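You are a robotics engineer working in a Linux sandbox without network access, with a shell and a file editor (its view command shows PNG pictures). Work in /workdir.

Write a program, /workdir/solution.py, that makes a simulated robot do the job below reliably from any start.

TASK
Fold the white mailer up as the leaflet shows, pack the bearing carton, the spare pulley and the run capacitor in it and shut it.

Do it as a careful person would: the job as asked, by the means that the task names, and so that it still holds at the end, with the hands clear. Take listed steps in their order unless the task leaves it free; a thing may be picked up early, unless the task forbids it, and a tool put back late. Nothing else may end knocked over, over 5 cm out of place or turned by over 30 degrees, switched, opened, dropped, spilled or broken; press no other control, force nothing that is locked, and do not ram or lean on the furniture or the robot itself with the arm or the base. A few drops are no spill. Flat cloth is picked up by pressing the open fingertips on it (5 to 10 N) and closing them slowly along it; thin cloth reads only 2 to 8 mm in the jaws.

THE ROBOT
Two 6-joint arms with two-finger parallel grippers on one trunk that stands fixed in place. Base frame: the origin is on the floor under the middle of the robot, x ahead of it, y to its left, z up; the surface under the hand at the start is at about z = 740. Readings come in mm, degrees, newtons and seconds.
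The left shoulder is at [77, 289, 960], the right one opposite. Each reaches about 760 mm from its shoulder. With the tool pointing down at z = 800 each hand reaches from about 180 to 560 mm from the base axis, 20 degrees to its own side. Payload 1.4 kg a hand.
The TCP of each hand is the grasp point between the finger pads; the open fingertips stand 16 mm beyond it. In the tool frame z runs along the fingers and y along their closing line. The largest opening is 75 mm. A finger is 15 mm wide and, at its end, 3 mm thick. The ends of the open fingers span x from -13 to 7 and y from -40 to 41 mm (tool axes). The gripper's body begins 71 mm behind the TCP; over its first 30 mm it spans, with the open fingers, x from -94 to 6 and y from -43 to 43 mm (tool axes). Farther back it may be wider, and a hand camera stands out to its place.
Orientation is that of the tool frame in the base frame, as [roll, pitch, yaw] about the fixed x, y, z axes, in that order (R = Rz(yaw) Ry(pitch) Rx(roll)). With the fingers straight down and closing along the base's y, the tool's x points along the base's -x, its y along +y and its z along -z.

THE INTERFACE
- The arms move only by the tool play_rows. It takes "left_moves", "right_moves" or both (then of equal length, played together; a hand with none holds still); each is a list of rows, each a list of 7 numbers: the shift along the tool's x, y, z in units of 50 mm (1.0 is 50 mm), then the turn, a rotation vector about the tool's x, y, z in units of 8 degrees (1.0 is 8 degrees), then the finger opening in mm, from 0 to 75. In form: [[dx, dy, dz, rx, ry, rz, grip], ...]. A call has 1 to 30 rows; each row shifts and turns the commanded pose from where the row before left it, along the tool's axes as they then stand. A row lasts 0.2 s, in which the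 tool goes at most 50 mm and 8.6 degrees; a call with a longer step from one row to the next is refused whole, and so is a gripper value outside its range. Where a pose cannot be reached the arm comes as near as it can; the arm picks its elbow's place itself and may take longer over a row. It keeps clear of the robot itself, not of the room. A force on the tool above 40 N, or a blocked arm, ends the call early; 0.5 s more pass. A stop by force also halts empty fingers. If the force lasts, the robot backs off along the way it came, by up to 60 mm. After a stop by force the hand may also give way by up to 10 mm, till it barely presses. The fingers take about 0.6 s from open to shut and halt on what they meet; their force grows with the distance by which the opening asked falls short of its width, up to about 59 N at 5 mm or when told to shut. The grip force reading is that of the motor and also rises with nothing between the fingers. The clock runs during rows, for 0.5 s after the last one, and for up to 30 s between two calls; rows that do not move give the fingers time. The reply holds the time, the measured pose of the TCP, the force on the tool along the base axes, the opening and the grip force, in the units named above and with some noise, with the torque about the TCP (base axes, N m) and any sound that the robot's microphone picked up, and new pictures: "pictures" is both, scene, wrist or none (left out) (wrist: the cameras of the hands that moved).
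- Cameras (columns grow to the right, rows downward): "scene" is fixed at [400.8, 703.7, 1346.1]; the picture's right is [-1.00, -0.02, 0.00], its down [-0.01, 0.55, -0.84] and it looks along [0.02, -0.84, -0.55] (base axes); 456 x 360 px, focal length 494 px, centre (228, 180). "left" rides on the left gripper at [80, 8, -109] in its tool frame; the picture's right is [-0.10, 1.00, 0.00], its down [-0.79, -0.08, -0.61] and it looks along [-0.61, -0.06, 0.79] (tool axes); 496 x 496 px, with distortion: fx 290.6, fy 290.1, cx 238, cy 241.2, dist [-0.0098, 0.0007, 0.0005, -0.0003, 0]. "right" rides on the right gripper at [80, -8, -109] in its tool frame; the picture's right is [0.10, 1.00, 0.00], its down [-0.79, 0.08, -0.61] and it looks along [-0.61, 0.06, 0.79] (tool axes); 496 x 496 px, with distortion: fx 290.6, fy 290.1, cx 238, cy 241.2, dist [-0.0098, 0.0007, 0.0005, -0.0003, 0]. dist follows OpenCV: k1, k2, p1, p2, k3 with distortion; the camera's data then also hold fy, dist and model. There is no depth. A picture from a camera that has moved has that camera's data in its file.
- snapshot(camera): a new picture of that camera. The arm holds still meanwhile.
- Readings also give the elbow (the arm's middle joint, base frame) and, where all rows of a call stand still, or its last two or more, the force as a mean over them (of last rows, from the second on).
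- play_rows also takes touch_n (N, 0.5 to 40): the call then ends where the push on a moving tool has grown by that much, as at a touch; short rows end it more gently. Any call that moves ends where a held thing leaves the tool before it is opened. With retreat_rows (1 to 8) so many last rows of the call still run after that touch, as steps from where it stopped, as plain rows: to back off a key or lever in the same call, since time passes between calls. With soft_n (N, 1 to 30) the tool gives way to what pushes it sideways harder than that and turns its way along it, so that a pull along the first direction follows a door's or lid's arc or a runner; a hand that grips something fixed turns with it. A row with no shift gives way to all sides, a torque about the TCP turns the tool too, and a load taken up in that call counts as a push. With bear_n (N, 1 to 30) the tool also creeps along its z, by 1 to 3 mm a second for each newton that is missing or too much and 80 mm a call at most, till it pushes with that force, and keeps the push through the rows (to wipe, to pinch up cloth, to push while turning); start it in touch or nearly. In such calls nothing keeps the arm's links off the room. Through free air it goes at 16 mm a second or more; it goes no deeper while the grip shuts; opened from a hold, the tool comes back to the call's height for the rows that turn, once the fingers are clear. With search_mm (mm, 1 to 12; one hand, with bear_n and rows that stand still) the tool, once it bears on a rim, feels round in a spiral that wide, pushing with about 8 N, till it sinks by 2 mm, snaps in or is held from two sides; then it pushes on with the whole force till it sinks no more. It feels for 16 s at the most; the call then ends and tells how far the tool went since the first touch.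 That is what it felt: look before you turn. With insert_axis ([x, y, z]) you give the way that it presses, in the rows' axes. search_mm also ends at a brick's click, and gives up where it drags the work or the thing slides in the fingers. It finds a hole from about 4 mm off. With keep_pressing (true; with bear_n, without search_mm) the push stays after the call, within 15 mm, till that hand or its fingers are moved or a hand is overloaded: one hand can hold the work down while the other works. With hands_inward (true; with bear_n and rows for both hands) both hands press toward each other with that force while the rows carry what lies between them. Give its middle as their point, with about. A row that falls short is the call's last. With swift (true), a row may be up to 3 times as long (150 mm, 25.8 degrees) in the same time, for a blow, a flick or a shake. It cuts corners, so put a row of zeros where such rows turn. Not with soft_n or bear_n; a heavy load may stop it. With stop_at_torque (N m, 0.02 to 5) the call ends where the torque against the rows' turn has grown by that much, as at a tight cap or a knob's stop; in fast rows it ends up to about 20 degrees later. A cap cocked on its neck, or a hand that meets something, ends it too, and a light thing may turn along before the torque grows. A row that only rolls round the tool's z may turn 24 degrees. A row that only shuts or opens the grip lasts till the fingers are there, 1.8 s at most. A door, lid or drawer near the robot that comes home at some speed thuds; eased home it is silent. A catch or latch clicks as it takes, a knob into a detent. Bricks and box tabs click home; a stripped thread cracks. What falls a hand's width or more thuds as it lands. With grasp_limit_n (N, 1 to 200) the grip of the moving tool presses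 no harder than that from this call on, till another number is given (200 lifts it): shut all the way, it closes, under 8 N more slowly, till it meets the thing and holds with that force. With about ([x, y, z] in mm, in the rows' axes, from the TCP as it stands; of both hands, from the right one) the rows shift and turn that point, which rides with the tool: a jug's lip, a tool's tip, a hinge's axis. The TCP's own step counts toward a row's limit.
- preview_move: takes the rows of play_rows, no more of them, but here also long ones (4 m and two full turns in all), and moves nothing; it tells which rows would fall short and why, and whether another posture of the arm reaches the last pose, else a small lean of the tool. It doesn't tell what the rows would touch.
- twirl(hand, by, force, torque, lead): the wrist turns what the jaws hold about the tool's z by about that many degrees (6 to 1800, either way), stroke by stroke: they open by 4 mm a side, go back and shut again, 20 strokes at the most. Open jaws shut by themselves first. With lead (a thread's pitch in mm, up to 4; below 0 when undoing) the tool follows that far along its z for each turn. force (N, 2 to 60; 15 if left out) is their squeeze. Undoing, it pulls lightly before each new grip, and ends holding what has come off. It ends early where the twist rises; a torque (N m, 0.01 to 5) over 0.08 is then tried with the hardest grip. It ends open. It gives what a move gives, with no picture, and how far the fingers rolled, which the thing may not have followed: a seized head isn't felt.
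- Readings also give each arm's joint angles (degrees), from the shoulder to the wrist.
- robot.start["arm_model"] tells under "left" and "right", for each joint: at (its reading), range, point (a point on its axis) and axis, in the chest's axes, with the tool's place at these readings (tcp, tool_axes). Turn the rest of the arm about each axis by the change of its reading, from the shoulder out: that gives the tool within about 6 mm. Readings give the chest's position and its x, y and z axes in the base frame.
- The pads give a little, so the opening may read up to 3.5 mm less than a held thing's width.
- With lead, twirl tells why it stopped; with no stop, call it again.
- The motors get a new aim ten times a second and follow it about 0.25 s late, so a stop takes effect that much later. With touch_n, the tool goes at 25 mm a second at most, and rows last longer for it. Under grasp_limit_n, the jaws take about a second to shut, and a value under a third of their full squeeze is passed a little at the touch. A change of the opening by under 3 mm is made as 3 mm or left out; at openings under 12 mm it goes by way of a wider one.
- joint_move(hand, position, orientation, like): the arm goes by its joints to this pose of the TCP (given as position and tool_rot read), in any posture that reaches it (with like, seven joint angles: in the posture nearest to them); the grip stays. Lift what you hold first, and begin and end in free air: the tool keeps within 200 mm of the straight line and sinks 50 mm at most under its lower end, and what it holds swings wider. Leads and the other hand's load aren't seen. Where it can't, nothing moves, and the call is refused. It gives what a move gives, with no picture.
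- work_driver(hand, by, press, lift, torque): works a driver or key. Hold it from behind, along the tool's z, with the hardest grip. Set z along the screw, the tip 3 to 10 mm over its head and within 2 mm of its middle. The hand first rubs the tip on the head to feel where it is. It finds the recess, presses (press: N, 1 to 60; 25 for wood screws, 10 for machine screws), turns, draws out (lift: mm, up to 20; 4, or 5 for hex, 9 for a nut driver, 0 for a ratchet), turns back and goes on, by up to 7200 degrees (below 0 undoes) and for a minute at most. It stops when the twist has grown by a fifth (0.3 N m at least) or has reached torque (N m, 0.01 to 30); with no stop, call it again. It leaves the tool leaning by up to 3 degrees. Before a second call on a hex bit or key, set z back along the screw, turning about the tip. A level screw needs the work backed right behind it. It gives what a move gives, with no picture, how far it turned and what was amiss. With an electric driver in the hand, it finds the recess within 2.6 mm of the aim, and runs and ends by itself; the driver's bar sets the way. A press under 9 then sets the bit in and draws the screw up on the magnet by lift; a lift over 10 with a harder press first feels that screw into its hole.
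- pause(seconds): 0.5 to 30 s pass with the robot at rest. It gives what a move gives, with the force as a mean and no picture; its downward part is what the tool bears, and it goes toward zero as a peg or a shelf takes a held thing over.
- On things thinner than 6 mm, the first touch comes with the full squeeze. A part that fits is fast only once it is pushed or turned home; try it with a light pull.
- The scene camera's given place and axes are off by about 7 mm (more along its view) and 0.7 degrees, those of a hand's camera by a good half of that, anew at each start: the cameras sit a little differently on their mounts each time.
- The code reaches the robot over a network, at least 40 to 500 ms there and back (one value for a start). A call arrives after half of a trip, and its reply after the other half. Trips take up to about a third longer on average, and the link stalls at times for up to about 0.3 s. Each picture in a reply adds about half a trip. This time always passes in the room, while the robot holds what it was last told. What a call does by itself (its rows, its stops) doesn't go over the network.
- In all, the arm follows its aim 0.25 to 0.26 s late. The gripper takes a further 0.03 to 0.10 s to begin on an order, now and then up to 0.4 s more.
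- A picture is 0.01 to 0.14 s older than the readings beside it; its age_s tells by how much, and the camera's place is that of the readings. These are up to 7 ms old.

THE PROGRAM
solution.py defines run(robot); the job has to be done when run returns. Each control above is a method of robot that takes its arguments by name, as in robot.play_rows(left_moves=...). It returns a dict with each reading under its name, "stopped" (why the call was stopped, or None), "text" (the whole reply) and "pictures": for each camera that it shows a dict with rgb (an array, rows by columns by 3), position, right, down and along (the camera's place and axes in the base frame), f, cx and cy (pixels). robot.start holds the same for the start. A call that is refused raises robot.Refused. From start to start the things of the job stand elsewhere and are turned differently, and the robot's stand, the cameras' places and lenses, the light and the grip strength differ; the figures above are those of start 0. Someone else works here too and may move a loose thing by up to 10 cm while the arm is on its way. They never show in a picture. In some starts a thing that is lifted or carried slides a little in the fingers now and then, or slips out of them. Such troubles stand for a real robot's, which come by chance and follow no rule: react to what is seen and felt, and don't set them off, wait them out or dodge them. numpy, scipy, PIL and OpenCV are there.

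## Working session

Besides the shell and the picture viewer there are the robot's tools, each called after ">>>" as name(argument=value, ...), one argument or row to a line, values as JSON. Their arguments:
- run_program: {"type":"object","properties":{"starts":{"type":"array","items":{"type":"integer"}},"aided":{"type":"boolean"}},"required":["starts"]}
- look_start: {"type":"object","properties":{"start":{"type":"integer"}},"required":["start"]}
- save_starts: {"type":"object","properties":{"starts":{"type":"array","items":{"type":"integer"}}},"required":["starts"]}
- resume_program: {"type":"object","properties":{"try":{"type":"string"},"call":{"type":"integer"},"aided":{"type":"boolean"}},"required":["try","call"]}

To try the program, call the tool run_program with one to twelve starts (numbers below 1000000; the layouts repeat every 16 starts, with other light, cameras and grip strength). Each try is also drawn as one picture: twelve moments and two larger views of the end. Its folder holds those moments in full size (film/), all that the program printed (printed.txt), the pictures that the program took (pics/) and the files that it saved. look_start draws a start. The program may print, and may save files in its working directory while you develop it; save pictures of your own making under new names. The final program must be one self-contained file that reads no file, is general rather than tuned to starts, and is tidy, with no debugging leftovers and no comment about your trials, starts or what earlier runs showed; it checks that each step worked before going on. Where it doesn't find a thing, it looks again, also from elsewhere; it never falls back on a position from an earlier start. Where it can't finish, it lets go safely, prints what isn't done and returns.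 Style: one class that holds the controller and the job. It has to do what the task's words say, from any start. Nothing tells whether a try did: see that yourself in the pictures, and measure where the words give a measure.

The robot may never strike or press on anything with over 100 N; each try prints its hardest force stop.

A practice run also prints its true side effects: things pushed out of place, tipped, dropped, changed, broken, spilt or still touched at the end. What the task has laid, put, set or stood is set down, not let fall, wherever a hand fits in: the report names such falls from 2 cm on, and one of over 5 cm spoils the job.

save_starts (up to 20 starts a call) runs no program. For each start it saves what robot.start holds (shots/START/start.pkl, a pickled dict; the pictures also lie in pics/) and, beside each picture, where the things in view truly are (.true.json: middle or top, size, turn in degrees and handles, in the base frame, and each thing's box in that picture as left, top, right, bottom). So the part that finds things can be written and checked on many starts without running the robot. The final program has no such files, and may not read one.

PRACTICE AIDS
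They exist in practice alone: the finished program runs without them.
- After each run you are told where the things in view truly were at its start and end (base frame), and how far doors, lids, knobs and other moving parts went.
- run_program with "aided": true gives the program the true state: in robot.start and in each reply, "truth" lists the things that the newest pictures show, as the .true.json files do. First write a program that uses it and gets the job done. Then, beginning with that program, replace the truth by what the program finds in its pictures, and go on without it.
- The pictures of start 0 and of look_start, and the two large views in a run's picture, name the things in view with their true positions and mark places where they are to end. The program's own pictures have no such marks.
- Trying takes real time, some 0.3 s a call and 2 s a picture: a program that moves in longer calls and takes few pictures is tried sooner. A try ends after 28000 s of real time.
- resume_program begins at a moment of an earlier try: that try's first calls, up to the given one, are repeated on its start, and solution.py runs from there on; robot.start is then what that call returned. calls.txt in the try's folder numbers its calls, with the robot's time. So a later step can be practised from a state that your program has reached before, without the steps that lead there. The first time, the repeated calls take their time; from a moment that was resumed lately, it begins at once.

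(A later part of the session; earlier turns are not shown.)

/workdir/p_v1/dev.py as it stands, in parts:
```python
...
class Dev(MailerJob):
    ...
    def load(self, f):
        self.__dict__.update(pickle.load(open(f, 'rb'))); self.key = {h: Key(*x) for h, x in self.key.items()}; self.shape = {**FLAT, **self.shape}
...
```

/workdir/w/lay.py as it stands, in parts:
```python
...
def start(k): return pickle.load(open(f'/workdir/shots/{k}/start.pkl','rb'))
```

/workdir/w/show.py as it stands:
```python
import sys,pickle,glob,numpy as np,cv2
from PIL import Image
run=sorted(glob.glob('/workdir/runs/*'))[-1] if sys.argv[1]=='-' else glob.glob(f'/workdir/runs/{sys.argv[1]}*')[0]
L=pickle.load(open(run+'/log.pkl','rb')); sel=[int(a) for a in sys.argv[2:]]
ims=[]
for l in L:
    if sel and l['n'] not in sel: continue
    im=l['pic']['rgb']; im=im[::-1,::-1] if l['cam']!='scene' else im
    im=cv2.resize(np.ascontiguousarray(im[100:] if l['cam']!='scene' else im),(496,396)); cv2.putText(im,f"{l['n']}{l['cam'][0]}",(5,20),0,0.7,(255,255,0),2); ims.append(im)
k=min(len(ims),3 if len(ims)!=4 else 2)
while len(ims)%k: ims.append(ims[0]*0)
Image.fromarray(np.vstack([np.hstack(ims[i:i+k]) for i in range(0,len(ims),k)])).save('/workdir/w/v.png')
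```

```bash
cd /workdir; cat w/vis.py; grep -n "def calibrate" -A60 w/ctl.py; ls runs | tail -50 | tr '\n' ' '; ls shots; ls shots/0 shots/0/pics; cat shots/0/pics/*scene.true.json | head -c 5000
```

```text
from scipy.ndimage import map_coordinates
from scipy.optimize import least_squares
TABLE=740.; CARD=3.
OUTLINE=[[(11,-121.6),(89,-121.6)],[(92,-119.6),(119.5,-117.7),(144.5,-104.3),(144.5,-66)],[(146,-60.4),(156,-60.4)],[(158,-56.4),(223.9,-53.2),(223.9,-43)],[(223.9,-19),(223.9,19)],[(223.9,43),(223.9,53.2),(158,56.4)],[(156,60.4),(146,60.4)],[(144.5,66),(144.5,104.6),(119.8,118.2),(96,120)],[(96,128.2),(106.5,135),(117.5,146),(126.2,157.7),(136.1,173.5),(136.1,211.8),(84,230.3)],[(77.6,239),(77.6,273),(74.8,283.5),(67,291.3),(56.5,294.2),(0,294.2)]]
CREASES=[[(0,-59),(85,-59)],[(0,59),(85,59)],[(0,121.9),(78,121.9)],[(0,237),(75,237)],[(90,-115),(90,-66)],[(90,66),(90,115)],[(82,130),(82,228)]]
def along(lines,step):
    P=[];N=[]
    for line in lines:
        for a,b in zip(np.array(line,float),np.array(line[1:],float)):
            l=np.linalg.norm(b-a); d=(b-a)/l
            for t in np.linspace(2.5,l-2.5,max(1,int(l/step))):
                for s in (1,-1): P.append([s*(a+d*t)[0],(a+d*t)[1],0]); N.append([s*d[1],-d[0],0])
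    return np.array(P),np.array(N)
EP,EN=along(OUTLINE,4); CP,CN=along(CREASES,5)
def camR(p):
    U,_,V=np.linalg.svd(np.c_[p['right'],p['down'],p['along']]); return U@V
def project(p,t,R,P):
    d=(P-t)@R; z=np.maximum(d[...,2],1); x=d[...,0]/z; y=d[...,1]/z
    if 'dist' in p:
        k=p['dist']; r2=np.minimum(x*x+y*y,4); s=1+k[0]*r2+k[1]*r2*r2
        x,y=x*s+2*k[2]*x*y+k[3]*(r2+2*x*x), y*s+k[2]*(r2+2*y*y)+2*k[3]*x*y
    return np.stack([p['f']*x+p['cx'],p.get('fy',p['f'])*y+p['cy']],-1)
def fit_blank(p,t,R,ranges=(45,30,18,10,5,3,3),sd=(10,4)):
    """camera pose (t,R) in the frame of the flat blank's top face"""
    im=cv2.GaussianBlur(p['rgb'].astype('f4'),(0,0),0.7); t0,Ra=t,R; pw=1/np.repeat(sd,3)**2.
    for rg in ranges:
        P,N=(np.r_[EP,CP],np.r_[EN,CN]) if rg<=5 else (EP,EN)
        uv=project(p,t,R,P); tn=project(p,t,R,P+np.cross([0,0,1],N))-uv; tn/=np.linalg.norm(tn,axis=1)[:,None]+1e-9
        n=np.c_[tn[:,1],-tn[:,0]]; n*=np.sign(np.sum(n*(project(p,t,R,P+N)-uv),1))[:,None]
        s=np.arange(-rg-4,rg+4.01,0.5); Q=uv[:,None,None]+n[:,None,None]*s[None,:,None,None]+tn[:,None,None]*np.array([-1.5,0,1.5])[:,None]
        r,b=[map_coordinates(im[...,c],[Q[...,1],Q[...,0]],order=1,cval=np.nan).mean(-1) for c in (0,2)]
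        gr=b[:,7:-9]-b[:,9:-7]; bi=b[:,2:-14]; bo=b[:,16:]; ro=r[:,16:]; ri=r[:,2:-14]
        ok=(ro/(bo+1)>1.3*ri/(bi+1))&(bi>1.3*bo)&(ro>0.45*ri)&(gr>6); k=len(EP)
        gr[k:]=(b[k:,:-16]+b[k:,16:])/2-(b[k:,8:-8]+b[k:,6:-10]+b[k:,10:-6])/3
        ok[k:]=((b[k:].min(1)>0.75*b[k:].max(1))&(b[k:].min(1)>75))[:,None]&(gr[k:]>3)
        gr=np.nan_to_num(gr); sc=gr*ok; k=np.clip(sc.argmax(1),1,sc.shape[1]-2); i=np.arange(len(P))
        a_,b_,c_=[gr[i,k+j] for j in(-1,0,1)]
        e=s[8:-8][k]+0.5*np.clip((a_-c_)/(2*(a_-2*b_+c_)-1e-6),-1,1); good=sc.max(1)>0
        if good.sum()<15: return None
        tgt=(uv+n*e[:,None])[good]; P=P[good]; n=n[good]
        for it in range(4):
            res=lambda x:np.sum((project(p,t+x[:3],rv(x[3:])@R,P)-tgt)*n,1)
            r0=res(np.zeros(6)); J=np.array([(res(d*1e-3)-r0)/1e-3 for d in np.eye(6)]).T
            w=1/(1+(r0/max(0.5,rg/6))**2); H=J.T@(J*w[:,None]); x0=np.r_[t-t0,logR(R@Ra.T)]; lam=pw*rg**2/3
            x=-np.linalg.solve(H+np.diag(lam),J.T@(w*r0)+lam*x0); t=t+x[:3]; R=rv(x[3:])@R
    return dict(t=t,R=R,H=H,n=int((abs(r0)<0.8).sum()),m=float(np.median(abs(r0))))
MASSES=((1.47,1),(0.98,2),(0.47,3),(0.4,4),(0.7,5))
def wrist_torque(h,q):
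    p,R,S,E,F,W=fk(h,q,True); ay=Rz(q[0])[:,1]; a5=np.cross((W-F)/74,ay); c=W+R@[5,0,75]
    m=lambda r,a:9.81e-3*np.cross(r,[0,0,-1])@a
    return np.array([0,0,0,0.7*m(c-F,ay)+0.6*m(W-F,ay),0.7*m(c-W,a5),0])
# x: mount shift(3) mount turn(3) joint offsets(6) base shift(3) base tilt(2) sag(2)
CAL_MEAN=np.r_[np.zeros(17),0.8,1.7]; CAL_SD=np.r_[2,2,2.5,.5,.5,.5,1.5,1.,1.,4,2,2,15,15,10,.7,.7,.3,.4]
def true_pose(h,q,x):
    p,R=fk(h,q+x[6:12]+np.r_[0,0,0,x[17:19],0]*wrist_torque(h,q)); B=np.array([60,300*SG[h],920.]); Q=rv([x[15],x[16],0])
    return Q@(p-B)+B+x[12:15],Q@R
def read_q(h,p,R,x):
    B=np.array([60,300*SG[h],920.]); Q=rv([x[15],x[16],0]); q=ik(h,Q.T@(p-B-x[12:15])+B,Q.T@R)[0]-x[6:12]
    return q-np.r_[0,0,0,x[17:19],0]*wrist_torque(h,q)
def cam_pose(h,q,x,mount):
    p,R=true_pose(h,q,x); return p+R@(mount[0]+x[:3]),R@mount[1]@rv(x[3:6])
def solve_cal(views,mounts,X,box):
    """views: (hand,q,fit). returns X, box"""
    W=[]
    for h,q,f in views:
        Cv=np.linalg.inv(f['H']/1.0+1e-6*np.eye(6))+np.diag([.5,.5,.5,.1,.1,.1])**2; W.append(np.linalg.cholesky(np.linalg.inv(Cv)).T)
    def res(z):
        out=[(z[:19]-CAL_MEAN)/CAL_SD,(z[19:38]-CAL_MEAN)/CAL_SD]; Rb=Rz(z[40]); c=np.r_[z[38:40],TABLE+CARD]
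        for (h,q,f),w in zip(views,W):
            t,R=cam_pose(h,q,z[:19] if h=='left' else z[19:38],mounts[h])
            out.append(w@np.r_[Rb.T@(t-c)-f['t'],logR(Rb.T@R@f['R'].T)])
        return np.concatenate(out)
    r=least_squares(res,np.r_[X['left'],X['right'],box],loss='soft_l1',f_scale=2,x_scale=np.r_[CAL_SD,CAL_SD,5,5,1],max_nfev=15); z=r.x
    return {'left':z[:19],'right':z[19:38]},z[38:],np.linalg.norm(r.fun[38:].reshape(-1,6),axis=1)
78:    def calibrate(s):
79-        v=s.verbose; s.verbose=False
80-        park={'left':([280,380,950],ori(0)),'right':([280,-400,950],ori(0))}
81-        for h in HANDS: s.view(h,s.r.start['pictures'][h])
82-        s.play(**{h:s.jline(h,*park[h]) for h in HANDS})
83-        for h in ('right','left'):
84-            ctr=s.B([0,30,0]); az=np.degrees(np.arctan2(ctr[1]-300*SG[h],ctr[0]-60))
85-            for roll,pitch,side in ((-90,0,0),(-60,-10,25),(-40,15,-25),(0,-20,0),(0,15,0),(45,-10,-25),(60,15,20),(90,0,0)):
86-                best=None
87-                for dp in (0,10,20,30):
88-                  for dist in (270,240,300):
89-                    for sh in (0,-40,40,-80):
90-                        R=ori(az,pitch+dp,side,roll); cam=ctr+Rz(az)@[sh,0,0]-R@np.array([-0.42,0,0.9])*dist; p=cam-R@[80,0,-109]
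91-                        if best is None and s.margin(h,p,R)>6 and p[2]>820 and cam[0]>215 and p[0]>200: best=(p,R)
92-                if best: s.jgo(h,*best); r=s.view(h,s.snap(h))
93-            s.jgo(h,*park[h])
94-        s.say('cal',s.X,s.box,solve_cal(s.views,s.mount,s.X,s.box)[2]); s.keep(); s.verbose=v; s.say('n',s.n)
95-def things(t):
96-    if isinstance(t,dict): t=t.get('things',t)
97-    return {x['name'].replace('white mailer ',''):x for x in t}
98-def bori(c,az,pitch=0,side=0,roll=0): return ori(c.box[2]+az,pitch,side,roll)
99-def tipto(c,h,P,R=None,g=None,off=(0,0,16),j=False,**k):
100-    R=c.aim(h)[1] if R is None else R
101-    return (c.jgo if j else c.go)(h,c.B(P)-R@off,R,g,**k)
102-def tippath(c,h,pts,off=(0,0,16),step=10,**opt):
103-    P=[]; f=(*c.aim(h),c.grip[h])
104-    for x in pts:
105-        R=x[1] if len(x)>1 and x[1] is not None else f[1]
106-        P+=c.line(h,c.B(x[0])-R@off,R,x[2] if len(x)>2 else None,step=step,frm=f); f=P[-1]
107-    return c.play(opt,**{h:P})
108-def fpath(c,h,pts,off=(0,0,16),step=8,**opt):
109-    """pts: (P,F[,R[,g]]) in box frame"""
110-    P=[]; f=(*c.aim(h),c.grip[h]); F0=c.force[h]
111-    for x in pts:
112-        R=x[2] if len(x)>2 and x[2] is not None else f[1]; F1=Rz(c.box[2])@np.array(x[1],float)
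113-        st=min(step,max(1e-3,np.linalg.norm(c.B(x[0])-R@off-f[0]))/max(1,np.ceil(np.linalg.norm(F1-F0)/2.5))*1.001)
114-        L=c.line(h,c.B(x[0])-R@off,R,x[3] if len(x)>3 else None,step=st,frm=f,astep=5); n=max(len(L),int(np.ceil(np.linalg.norm(F1-F0)/2.5))); L=L+L[-1:]*(n-len(L))
115-        P+=[(*l,F0+(F1-F0)*(i+1)/n) for i,l in enumerate(L)]; f=P[-1]; F0=F1
116-    return c.play(opt,**{h:P})
117-
118-UP=np.array([0,0,1.]); Z3=np.zeros(3)
119-def body_pts(h,p,R,g=75):
120-    q=ik(h,p,R)[0]; _,_,S,E,F,W=fk(h,q,True)
121-    L=np.array([[x,y,z] for x in(-94,6) for y in(-43,43) for z in(-71,-101)]+[[x,y*(g/2+26),-55] for x in(-70,6) for y in(-1,1)]+[[80,0,-109],[-44,0,-130]])
122-    return np.r_[p+L@R.T,[W,F]],np.r_[np.zeros(12),18,32,40,40]
123-def clear(h,p,R,g=75):
124-    P,r=body_pts(h,p,R,g); d=np.maximum(np.abs(P-[60,0,875])-[120,410,22],0)
125-    return min((np.linalg.norm(d,axis=1)-r).min()-15,(P[:,2]-r).min()-TABLE)
126-def score(c,h,W): return min(min(c.margin(h,w[0],w[1]),clear(h,w[0],w[1],w[2])/2) for w in W)
127-def interp(keys,step=8,astep=5,fstep=3,gstep=8):
128-    out=[]
129-    for a,b in zip(keys,keys[1:]):
130-        w=logR(a[1].T@b[1]); n=int(max(1,*np.ceil([np.linalg.norm(b[0]-a[0])/step,np.linalg.norm(w)/astep,np.linalg.norm(b[3]-a[3])/fstep,abs(b[2]-a[2])/gstep])))
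131-        for t in np.arange(1,n+1)/n: out.append((a[0]+(b[0]-a[0])*t,a[1]@rv(w*t),a[2]+(b[2]-a[2])*t,a[3]+(b[3]-a[3])*t,b[4]))
132-    return out
133-def cur(c,h,g=None): return (*c.aim(h),c.grip[h] if g is None else g,c.force[h],np.array([0,0,16.]))
134-def run_keys(c,h,keys,shut=False,g0=None,hold=0,step=8,**opt):
135-    P=interp([cur(c,h,g0)]+keys,step); P+=P[-1:]*hold
136-    if shut: P=[(p,R,0,F,o) for p,R,g,F,o in P]
137-    return c.play(opt,**{h:P})
138-class Crease:
002_start4 003_start0 003_start4 004_start0 005_start0 006_start0 007_start0 008_start0 009_start0 010_start0 011_start0 012_start0 013_start0 014_start0 015_start0 016_start0 017_start0 018_start0 019_start0 020_start0 021_start0 022_start0 023_start0 024_start0 025_start0 026_start0 027_start0 028_start0 029_start0 030_start0 031_start0 032_start0 033_start0 034_start0 035_start0 036_start0 037_start0 038_start0 039_start0 040_start0 041_start0 042_start0 043_start0 044_start0 045_start0 0
1
10
11
12
13
14
15
2
3
4
5
6
7
8
9
shots/0:
pics
start.pkl

shots/0/pics:
000_left.json
000_left.png
000_left.true.json
000_right.json
000_right.png
000_right.true.json
000_scene.json
000_scene.png
000_scene.true.json
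{"time_s": 0.0, "things": [{"name": "white mailer", "centre": [374.0, -138.0, 741.0], "size": [186.0, 118.0, 3.0], "yaw": -129.0, "tilt": 0, "foot_top_z": [740.0, 743.0], "box": [200, 173, 291, 235]}, {"name": "bearing carton", "centre": [509.0, 118.0, 749.0], "size": [50.0, 50.0, 18.0], "yaw": 107.0, "tilt": 0, "foot_top_z": [740.0, 758.0], "box": [152, 270, 188, 304]}, {"name": "white mailer inside", "top": [377.0, -140.0, 743.0], "size": [142.0, 91.0], "yaw": -129.0}, {"name": "spare pulley", "centre": [564.0, -58.0, 749.0], "size": [48.0, 48.0, 19.0], "yaw": -30.0, "tilt": 0, "foot_top_z": [740.0, 759.0], "box": [141, 208, 167, 231]}, {"name": "run capacitor", "centre": [620.0, 89.0, 750.0], "size": [48.0, 40.0, 20.0], "yaw": -49.0, "tilt": 0, "foot_top_z": [740.0, 760.0], "box": [92, 256, 124, 287]}, {"name": "white mailer right outer wall", "centre": [296.0, -235.0, 741.0], "moves": "turns", "axis": [-0.78, 0.63, 0.0], "pivot": [316.0, -210.0, 741.0], "now": -0.0, "shut_open": [90.0, 0.0], "box": [305, 176, 317, 190]}, {"name": "white mailer back wall", "centre": [445.0, -195.0, 741.0], "moves": "turns", "axis": [-0.63, -0.78, 0.0], "pivot": [420.0, -175.0, 741.0], "now": -0.0, "shut_open": [90.0, 0.0], "box": [179, 164, 255, 209]}, {"name": "white mailer left front ear", "centre": [378.0, 9.0, 741.0], "handles": [[394.0, 22.0, 741.0]], "moves": "turns", "axis": [0.78, -0.63, 0.0], "pivot": [360.0, -10.0, 741.0], "now": -0.0, "shut_open": [90.0, 0.0], "box": [230, 234, 272, 260]}, {"name": "white mailer right back ear", "centre": [371.0, -284.0, 741.0], "handles": [[355.0, -298.0, 741.0]], "moves": "turns", "axis": [-0.78, 0.63, 0.0], "pivot": [389.0, -265.0, 741.0], "now": 0.0, "shut_open": [90.0, 0.0]}, {"name": "white mailer right wall top", "centre": [274.0, -262.0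, 741.0], "moves": "turns", "axis": [-0.78, 0.63, 0.0], "pivot": [276.0, -259.0, 741.0], "now": 0.0, "shut_open": [90.0, 0.0]}, {"name": "white mailer front wall", "centre": [304.0, -81.0, 741.0], "moves": "turns", "axis": [0.63, 0.78, 0.0], "pivot": [328.0, -101.0, 741.0], "now": 0.0, "shut_open": [90.0, 0.0], "box": [246, 195, 326, 249]}, {"name": "white mailer right front ear", "centre": [232.0, -172.0, 741.0], "handles": [[222.0, -191.0, 741.0]], "moves": "turns", "axis": [-0.78, 0.63, 0.0], "pivot": [247.0, -150.0, 741.0], "now": -0.0, "shut_open": [90.0, 0.0], "box": [304, 183, 332, 204]}, {"name": "white mailer right inner wall", "centre": [252.0, -289.0, 741.0], "handles": [[238.0, -307.0, 741.0]], "moves": "turns", "axis": [-0.78, 0.63, 0.0], "pivot": [272.0, -265.0, 741.0], "now": 0.0, "shut_open": [90.0, 0.0], "box": [309, 159, 331, 178]}, {"name": "white mailer left outer wall", "centre": [453.0, -40.0, 741.0], "moves": "turns", "axis": [0.78, -0.63, 0.0], "pivot": [433.0, -65.0, 741.0], "now": -0.0, "shut_open": [90.0, 0.0], "box": [176, 209, 245, 253]}, {"name": "white mailer lid", "centre": [514.0, -250.0, 741.0], "moves": "turns", "axis": [-0.63, -0.78, 0.0], "pivot": [469.0, -214.0, 741.0], "now": -0.0, "shut_open": [90.0, 0.0], "box": [145, 148, 232, 195]}, {"name": "white mailer right lid wing", "centre": [448.0, -333.0, 741.0], "handles": [[443.0, -358.0, 741.0]], "moves": "turns", "axis": [-0.78, 0.63, 0.0], "pivot": [461.0, -313.0, 741.0], "now": 0.0, "shut_open": [90.0, 0.0], "box": [199, 143, 234, 164]}]}
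```

View /workdir/w/all_scene.png

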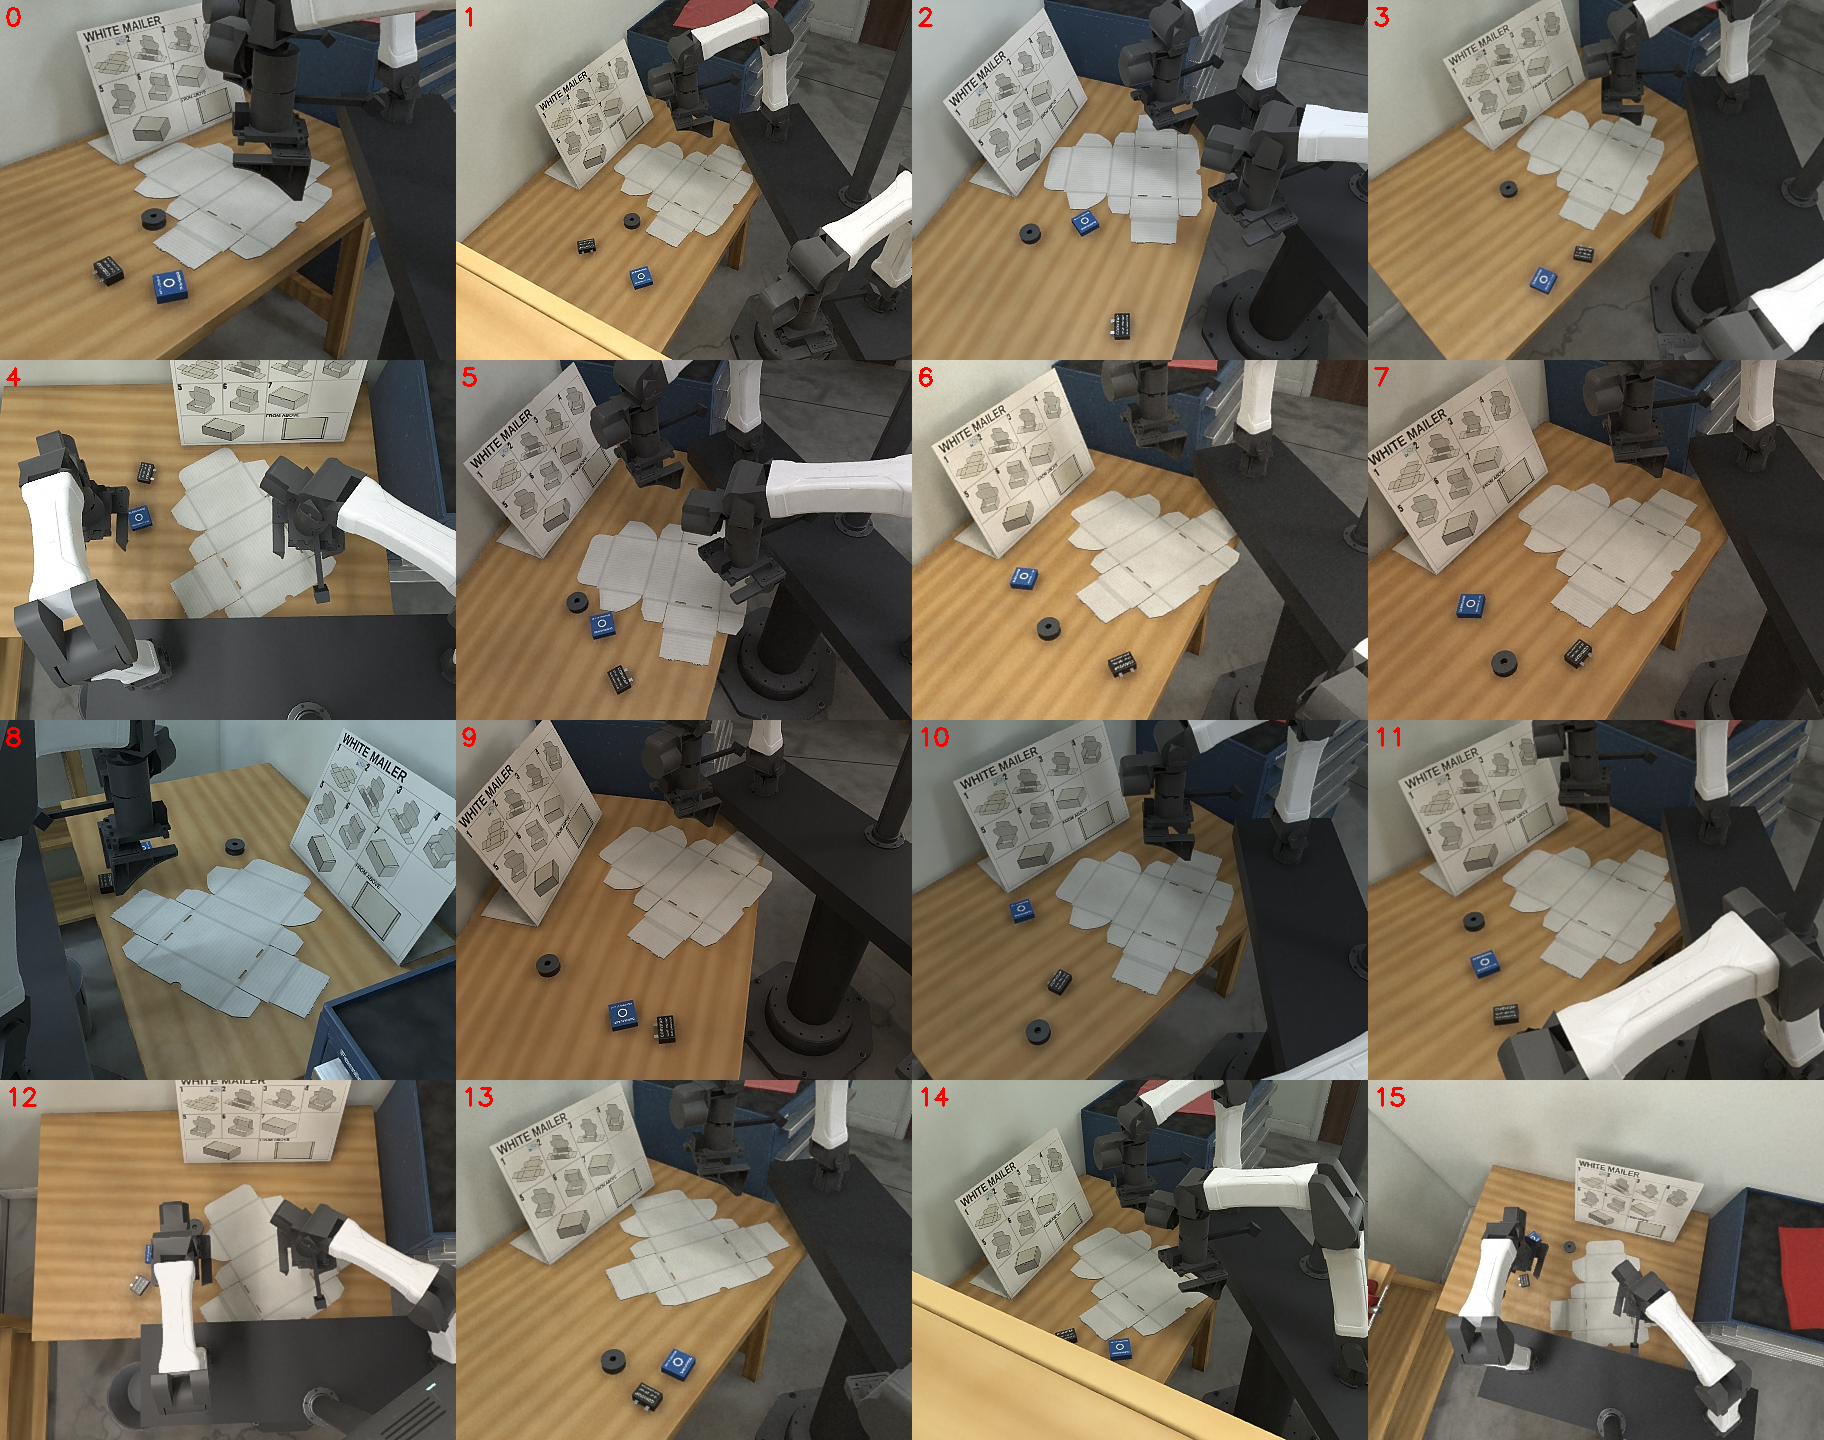

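```bash
cd /workdir; python3 - <<'E'
import pickle,glob,collections
for r in sorted(glob.glob('runs/*')):
    try:
        L=pickle.load(open(r+'/log.pkl','rb'))
        print(r[5:8],len(L),(L[0]['n'],L[-1]['n']) if L else '',end=' | ')
    except Exception as e: pass
s=pickle.load(open('shots/0/start.pkl','rb')); print(); print(s.keys()); print({k:(v if k!='rgb' else v.shape) for k,v in s['pictures']['left'].items()}); print({k:(v if k!='rgb' else v.shape) for k,v in s['pictures']['scene'].items()})
E
du -sh runs; df -h . | tail -1
```

```text
004 16 (3, 34) | 005 13 (49, 73) | 006 11 (53, 74) | 007 8 (58, 102) | 008 30 (50, 110) | 009 6 (56, 82) | 010 10 (40, 58) | 011 20 (54, 95) | 012 14 (76, 102) | 013 7 (73, 87) | 014 7 (73, 87) | 015 9 (91, 114) | 016 12 (40, 69) | 017 16 (41, 92) | 018 12 (40, 69) | 019 7 (73, 87) | 021 16 (108, 170) | 023 30 (38, 111) | 024 14 (70, 97) | 025 0  | 026 72 (104, 257) | 027 13 (197, 224) | 028 7 (193, 204) | 029 35 (193, 249) | 030 37 (254, 313) | 031 125 (73, 337) | 032 9 (326, 341) | 033 12 (326, 356) | 034 22 (303, 366) | 035 54 (305, 404) | 036 24 (305, 363) | 037 7 (355, 371) | 038 15 (304, 341) | 039 0  | 040 17 (341, 385) | 041 73 (388, 546) | 042 0  | 043 17 (522, 550) | 044 26 (521, 566) | 045 18 (536, 566) | 
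dict_keys(['stopped', 'text', 'time_s', 'left_position', 'left_tool_rot', 'left_ft_force', 'left_moment', 'left_finger_gap', 'left_grasp_force', 'left_joint angles', 'left_elbow', 'right_position', 'right_tool_rot', 'right_ft_force', 'right_moment', 'right_finger_gap', 'right_grasp_force', 'right_joint angles', 'right_elbow', 'chest position', 'chest axes', 'pictures', 'arm_model'])
{'position': array([ 239.3,  100.8, 1060.8]), 'right': array([1.006e-01, 9.949e-01, 4.000e-04]), 'down': array([ 0.7885, -0.0799,  0.6098]), 'along': array([ 0.6067, -0.061 , -0.7926]), 'f': 290.6, 'cx': 238.0, 'cy': 241.2, 'fy': 290.1, 'dist': array([-0.0098,  0.0007,  0.0005, -0.0003,  0.    ]), 'model': 'radial', 'age_s': 0.046, 'rgb': (496, 496, 3)}
{'position': array([ 400.8,  703.7, 1346.1]), 'right': array([-0.9997, -0.0242,  0.    ]), 'down': array([-0.0133,  0.5478, -0.8365]), 'along': array([ 0.0203, -0.8363, -0.548 ]), 'f': 494.5, 'cx': 228.0, 'cy': 180.0, 'age_s': 0.045, 'rgb': (360, 456, 3)}
1.1G	runs
/dev/vda        252G  2.5G   79G   4% /
```

```bash
cd /workdir; python3 - <<'E'
import pickle,glob,os,time
for r in ('023','031','041','045'):
    d=glob.glob(f'runs/{r}*')[0]; L=pickle.load(open(d+'/log.pkl','rb')); f=sorted(glob.glob(d+'/st*.pkl'),key=os.path.getmtime)
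    print(r,len(f),len(L),os.path.getmtime(f[-1])-os.path.getmtime(f[0]),' '.join(f"{l['n']}{l['cam'][0]}" for l in L if l['cam']=='scene'))
E
ls runs/045_start0 | grep -v '^st' | head; python3 w/show.py 031 104 105 205 206 264 265 282 283 297
```

```text
023 77 30 153.58091259002686 40s 49s 58s 67s 76s 83s 90s 97s 104s 111s
031 271 125 508.1412880420685 82s 97s 106s 115s 124s 134s 143s 150s 157s 166s 175s 184s 191s 200s 207s 232s 236s 262s 266s 270s 285s 298s 337s
041 162 73 387.48627400398254 390s 404s 413s 417s 431s 441s 445s 459s 478s 485s 501s 506s 518s 546s
045 34 18 47.72303557395935 562s 566s
calls.txt
film
film.png
log.pkl
out.txt
pics
printed.txt
solution.py
```

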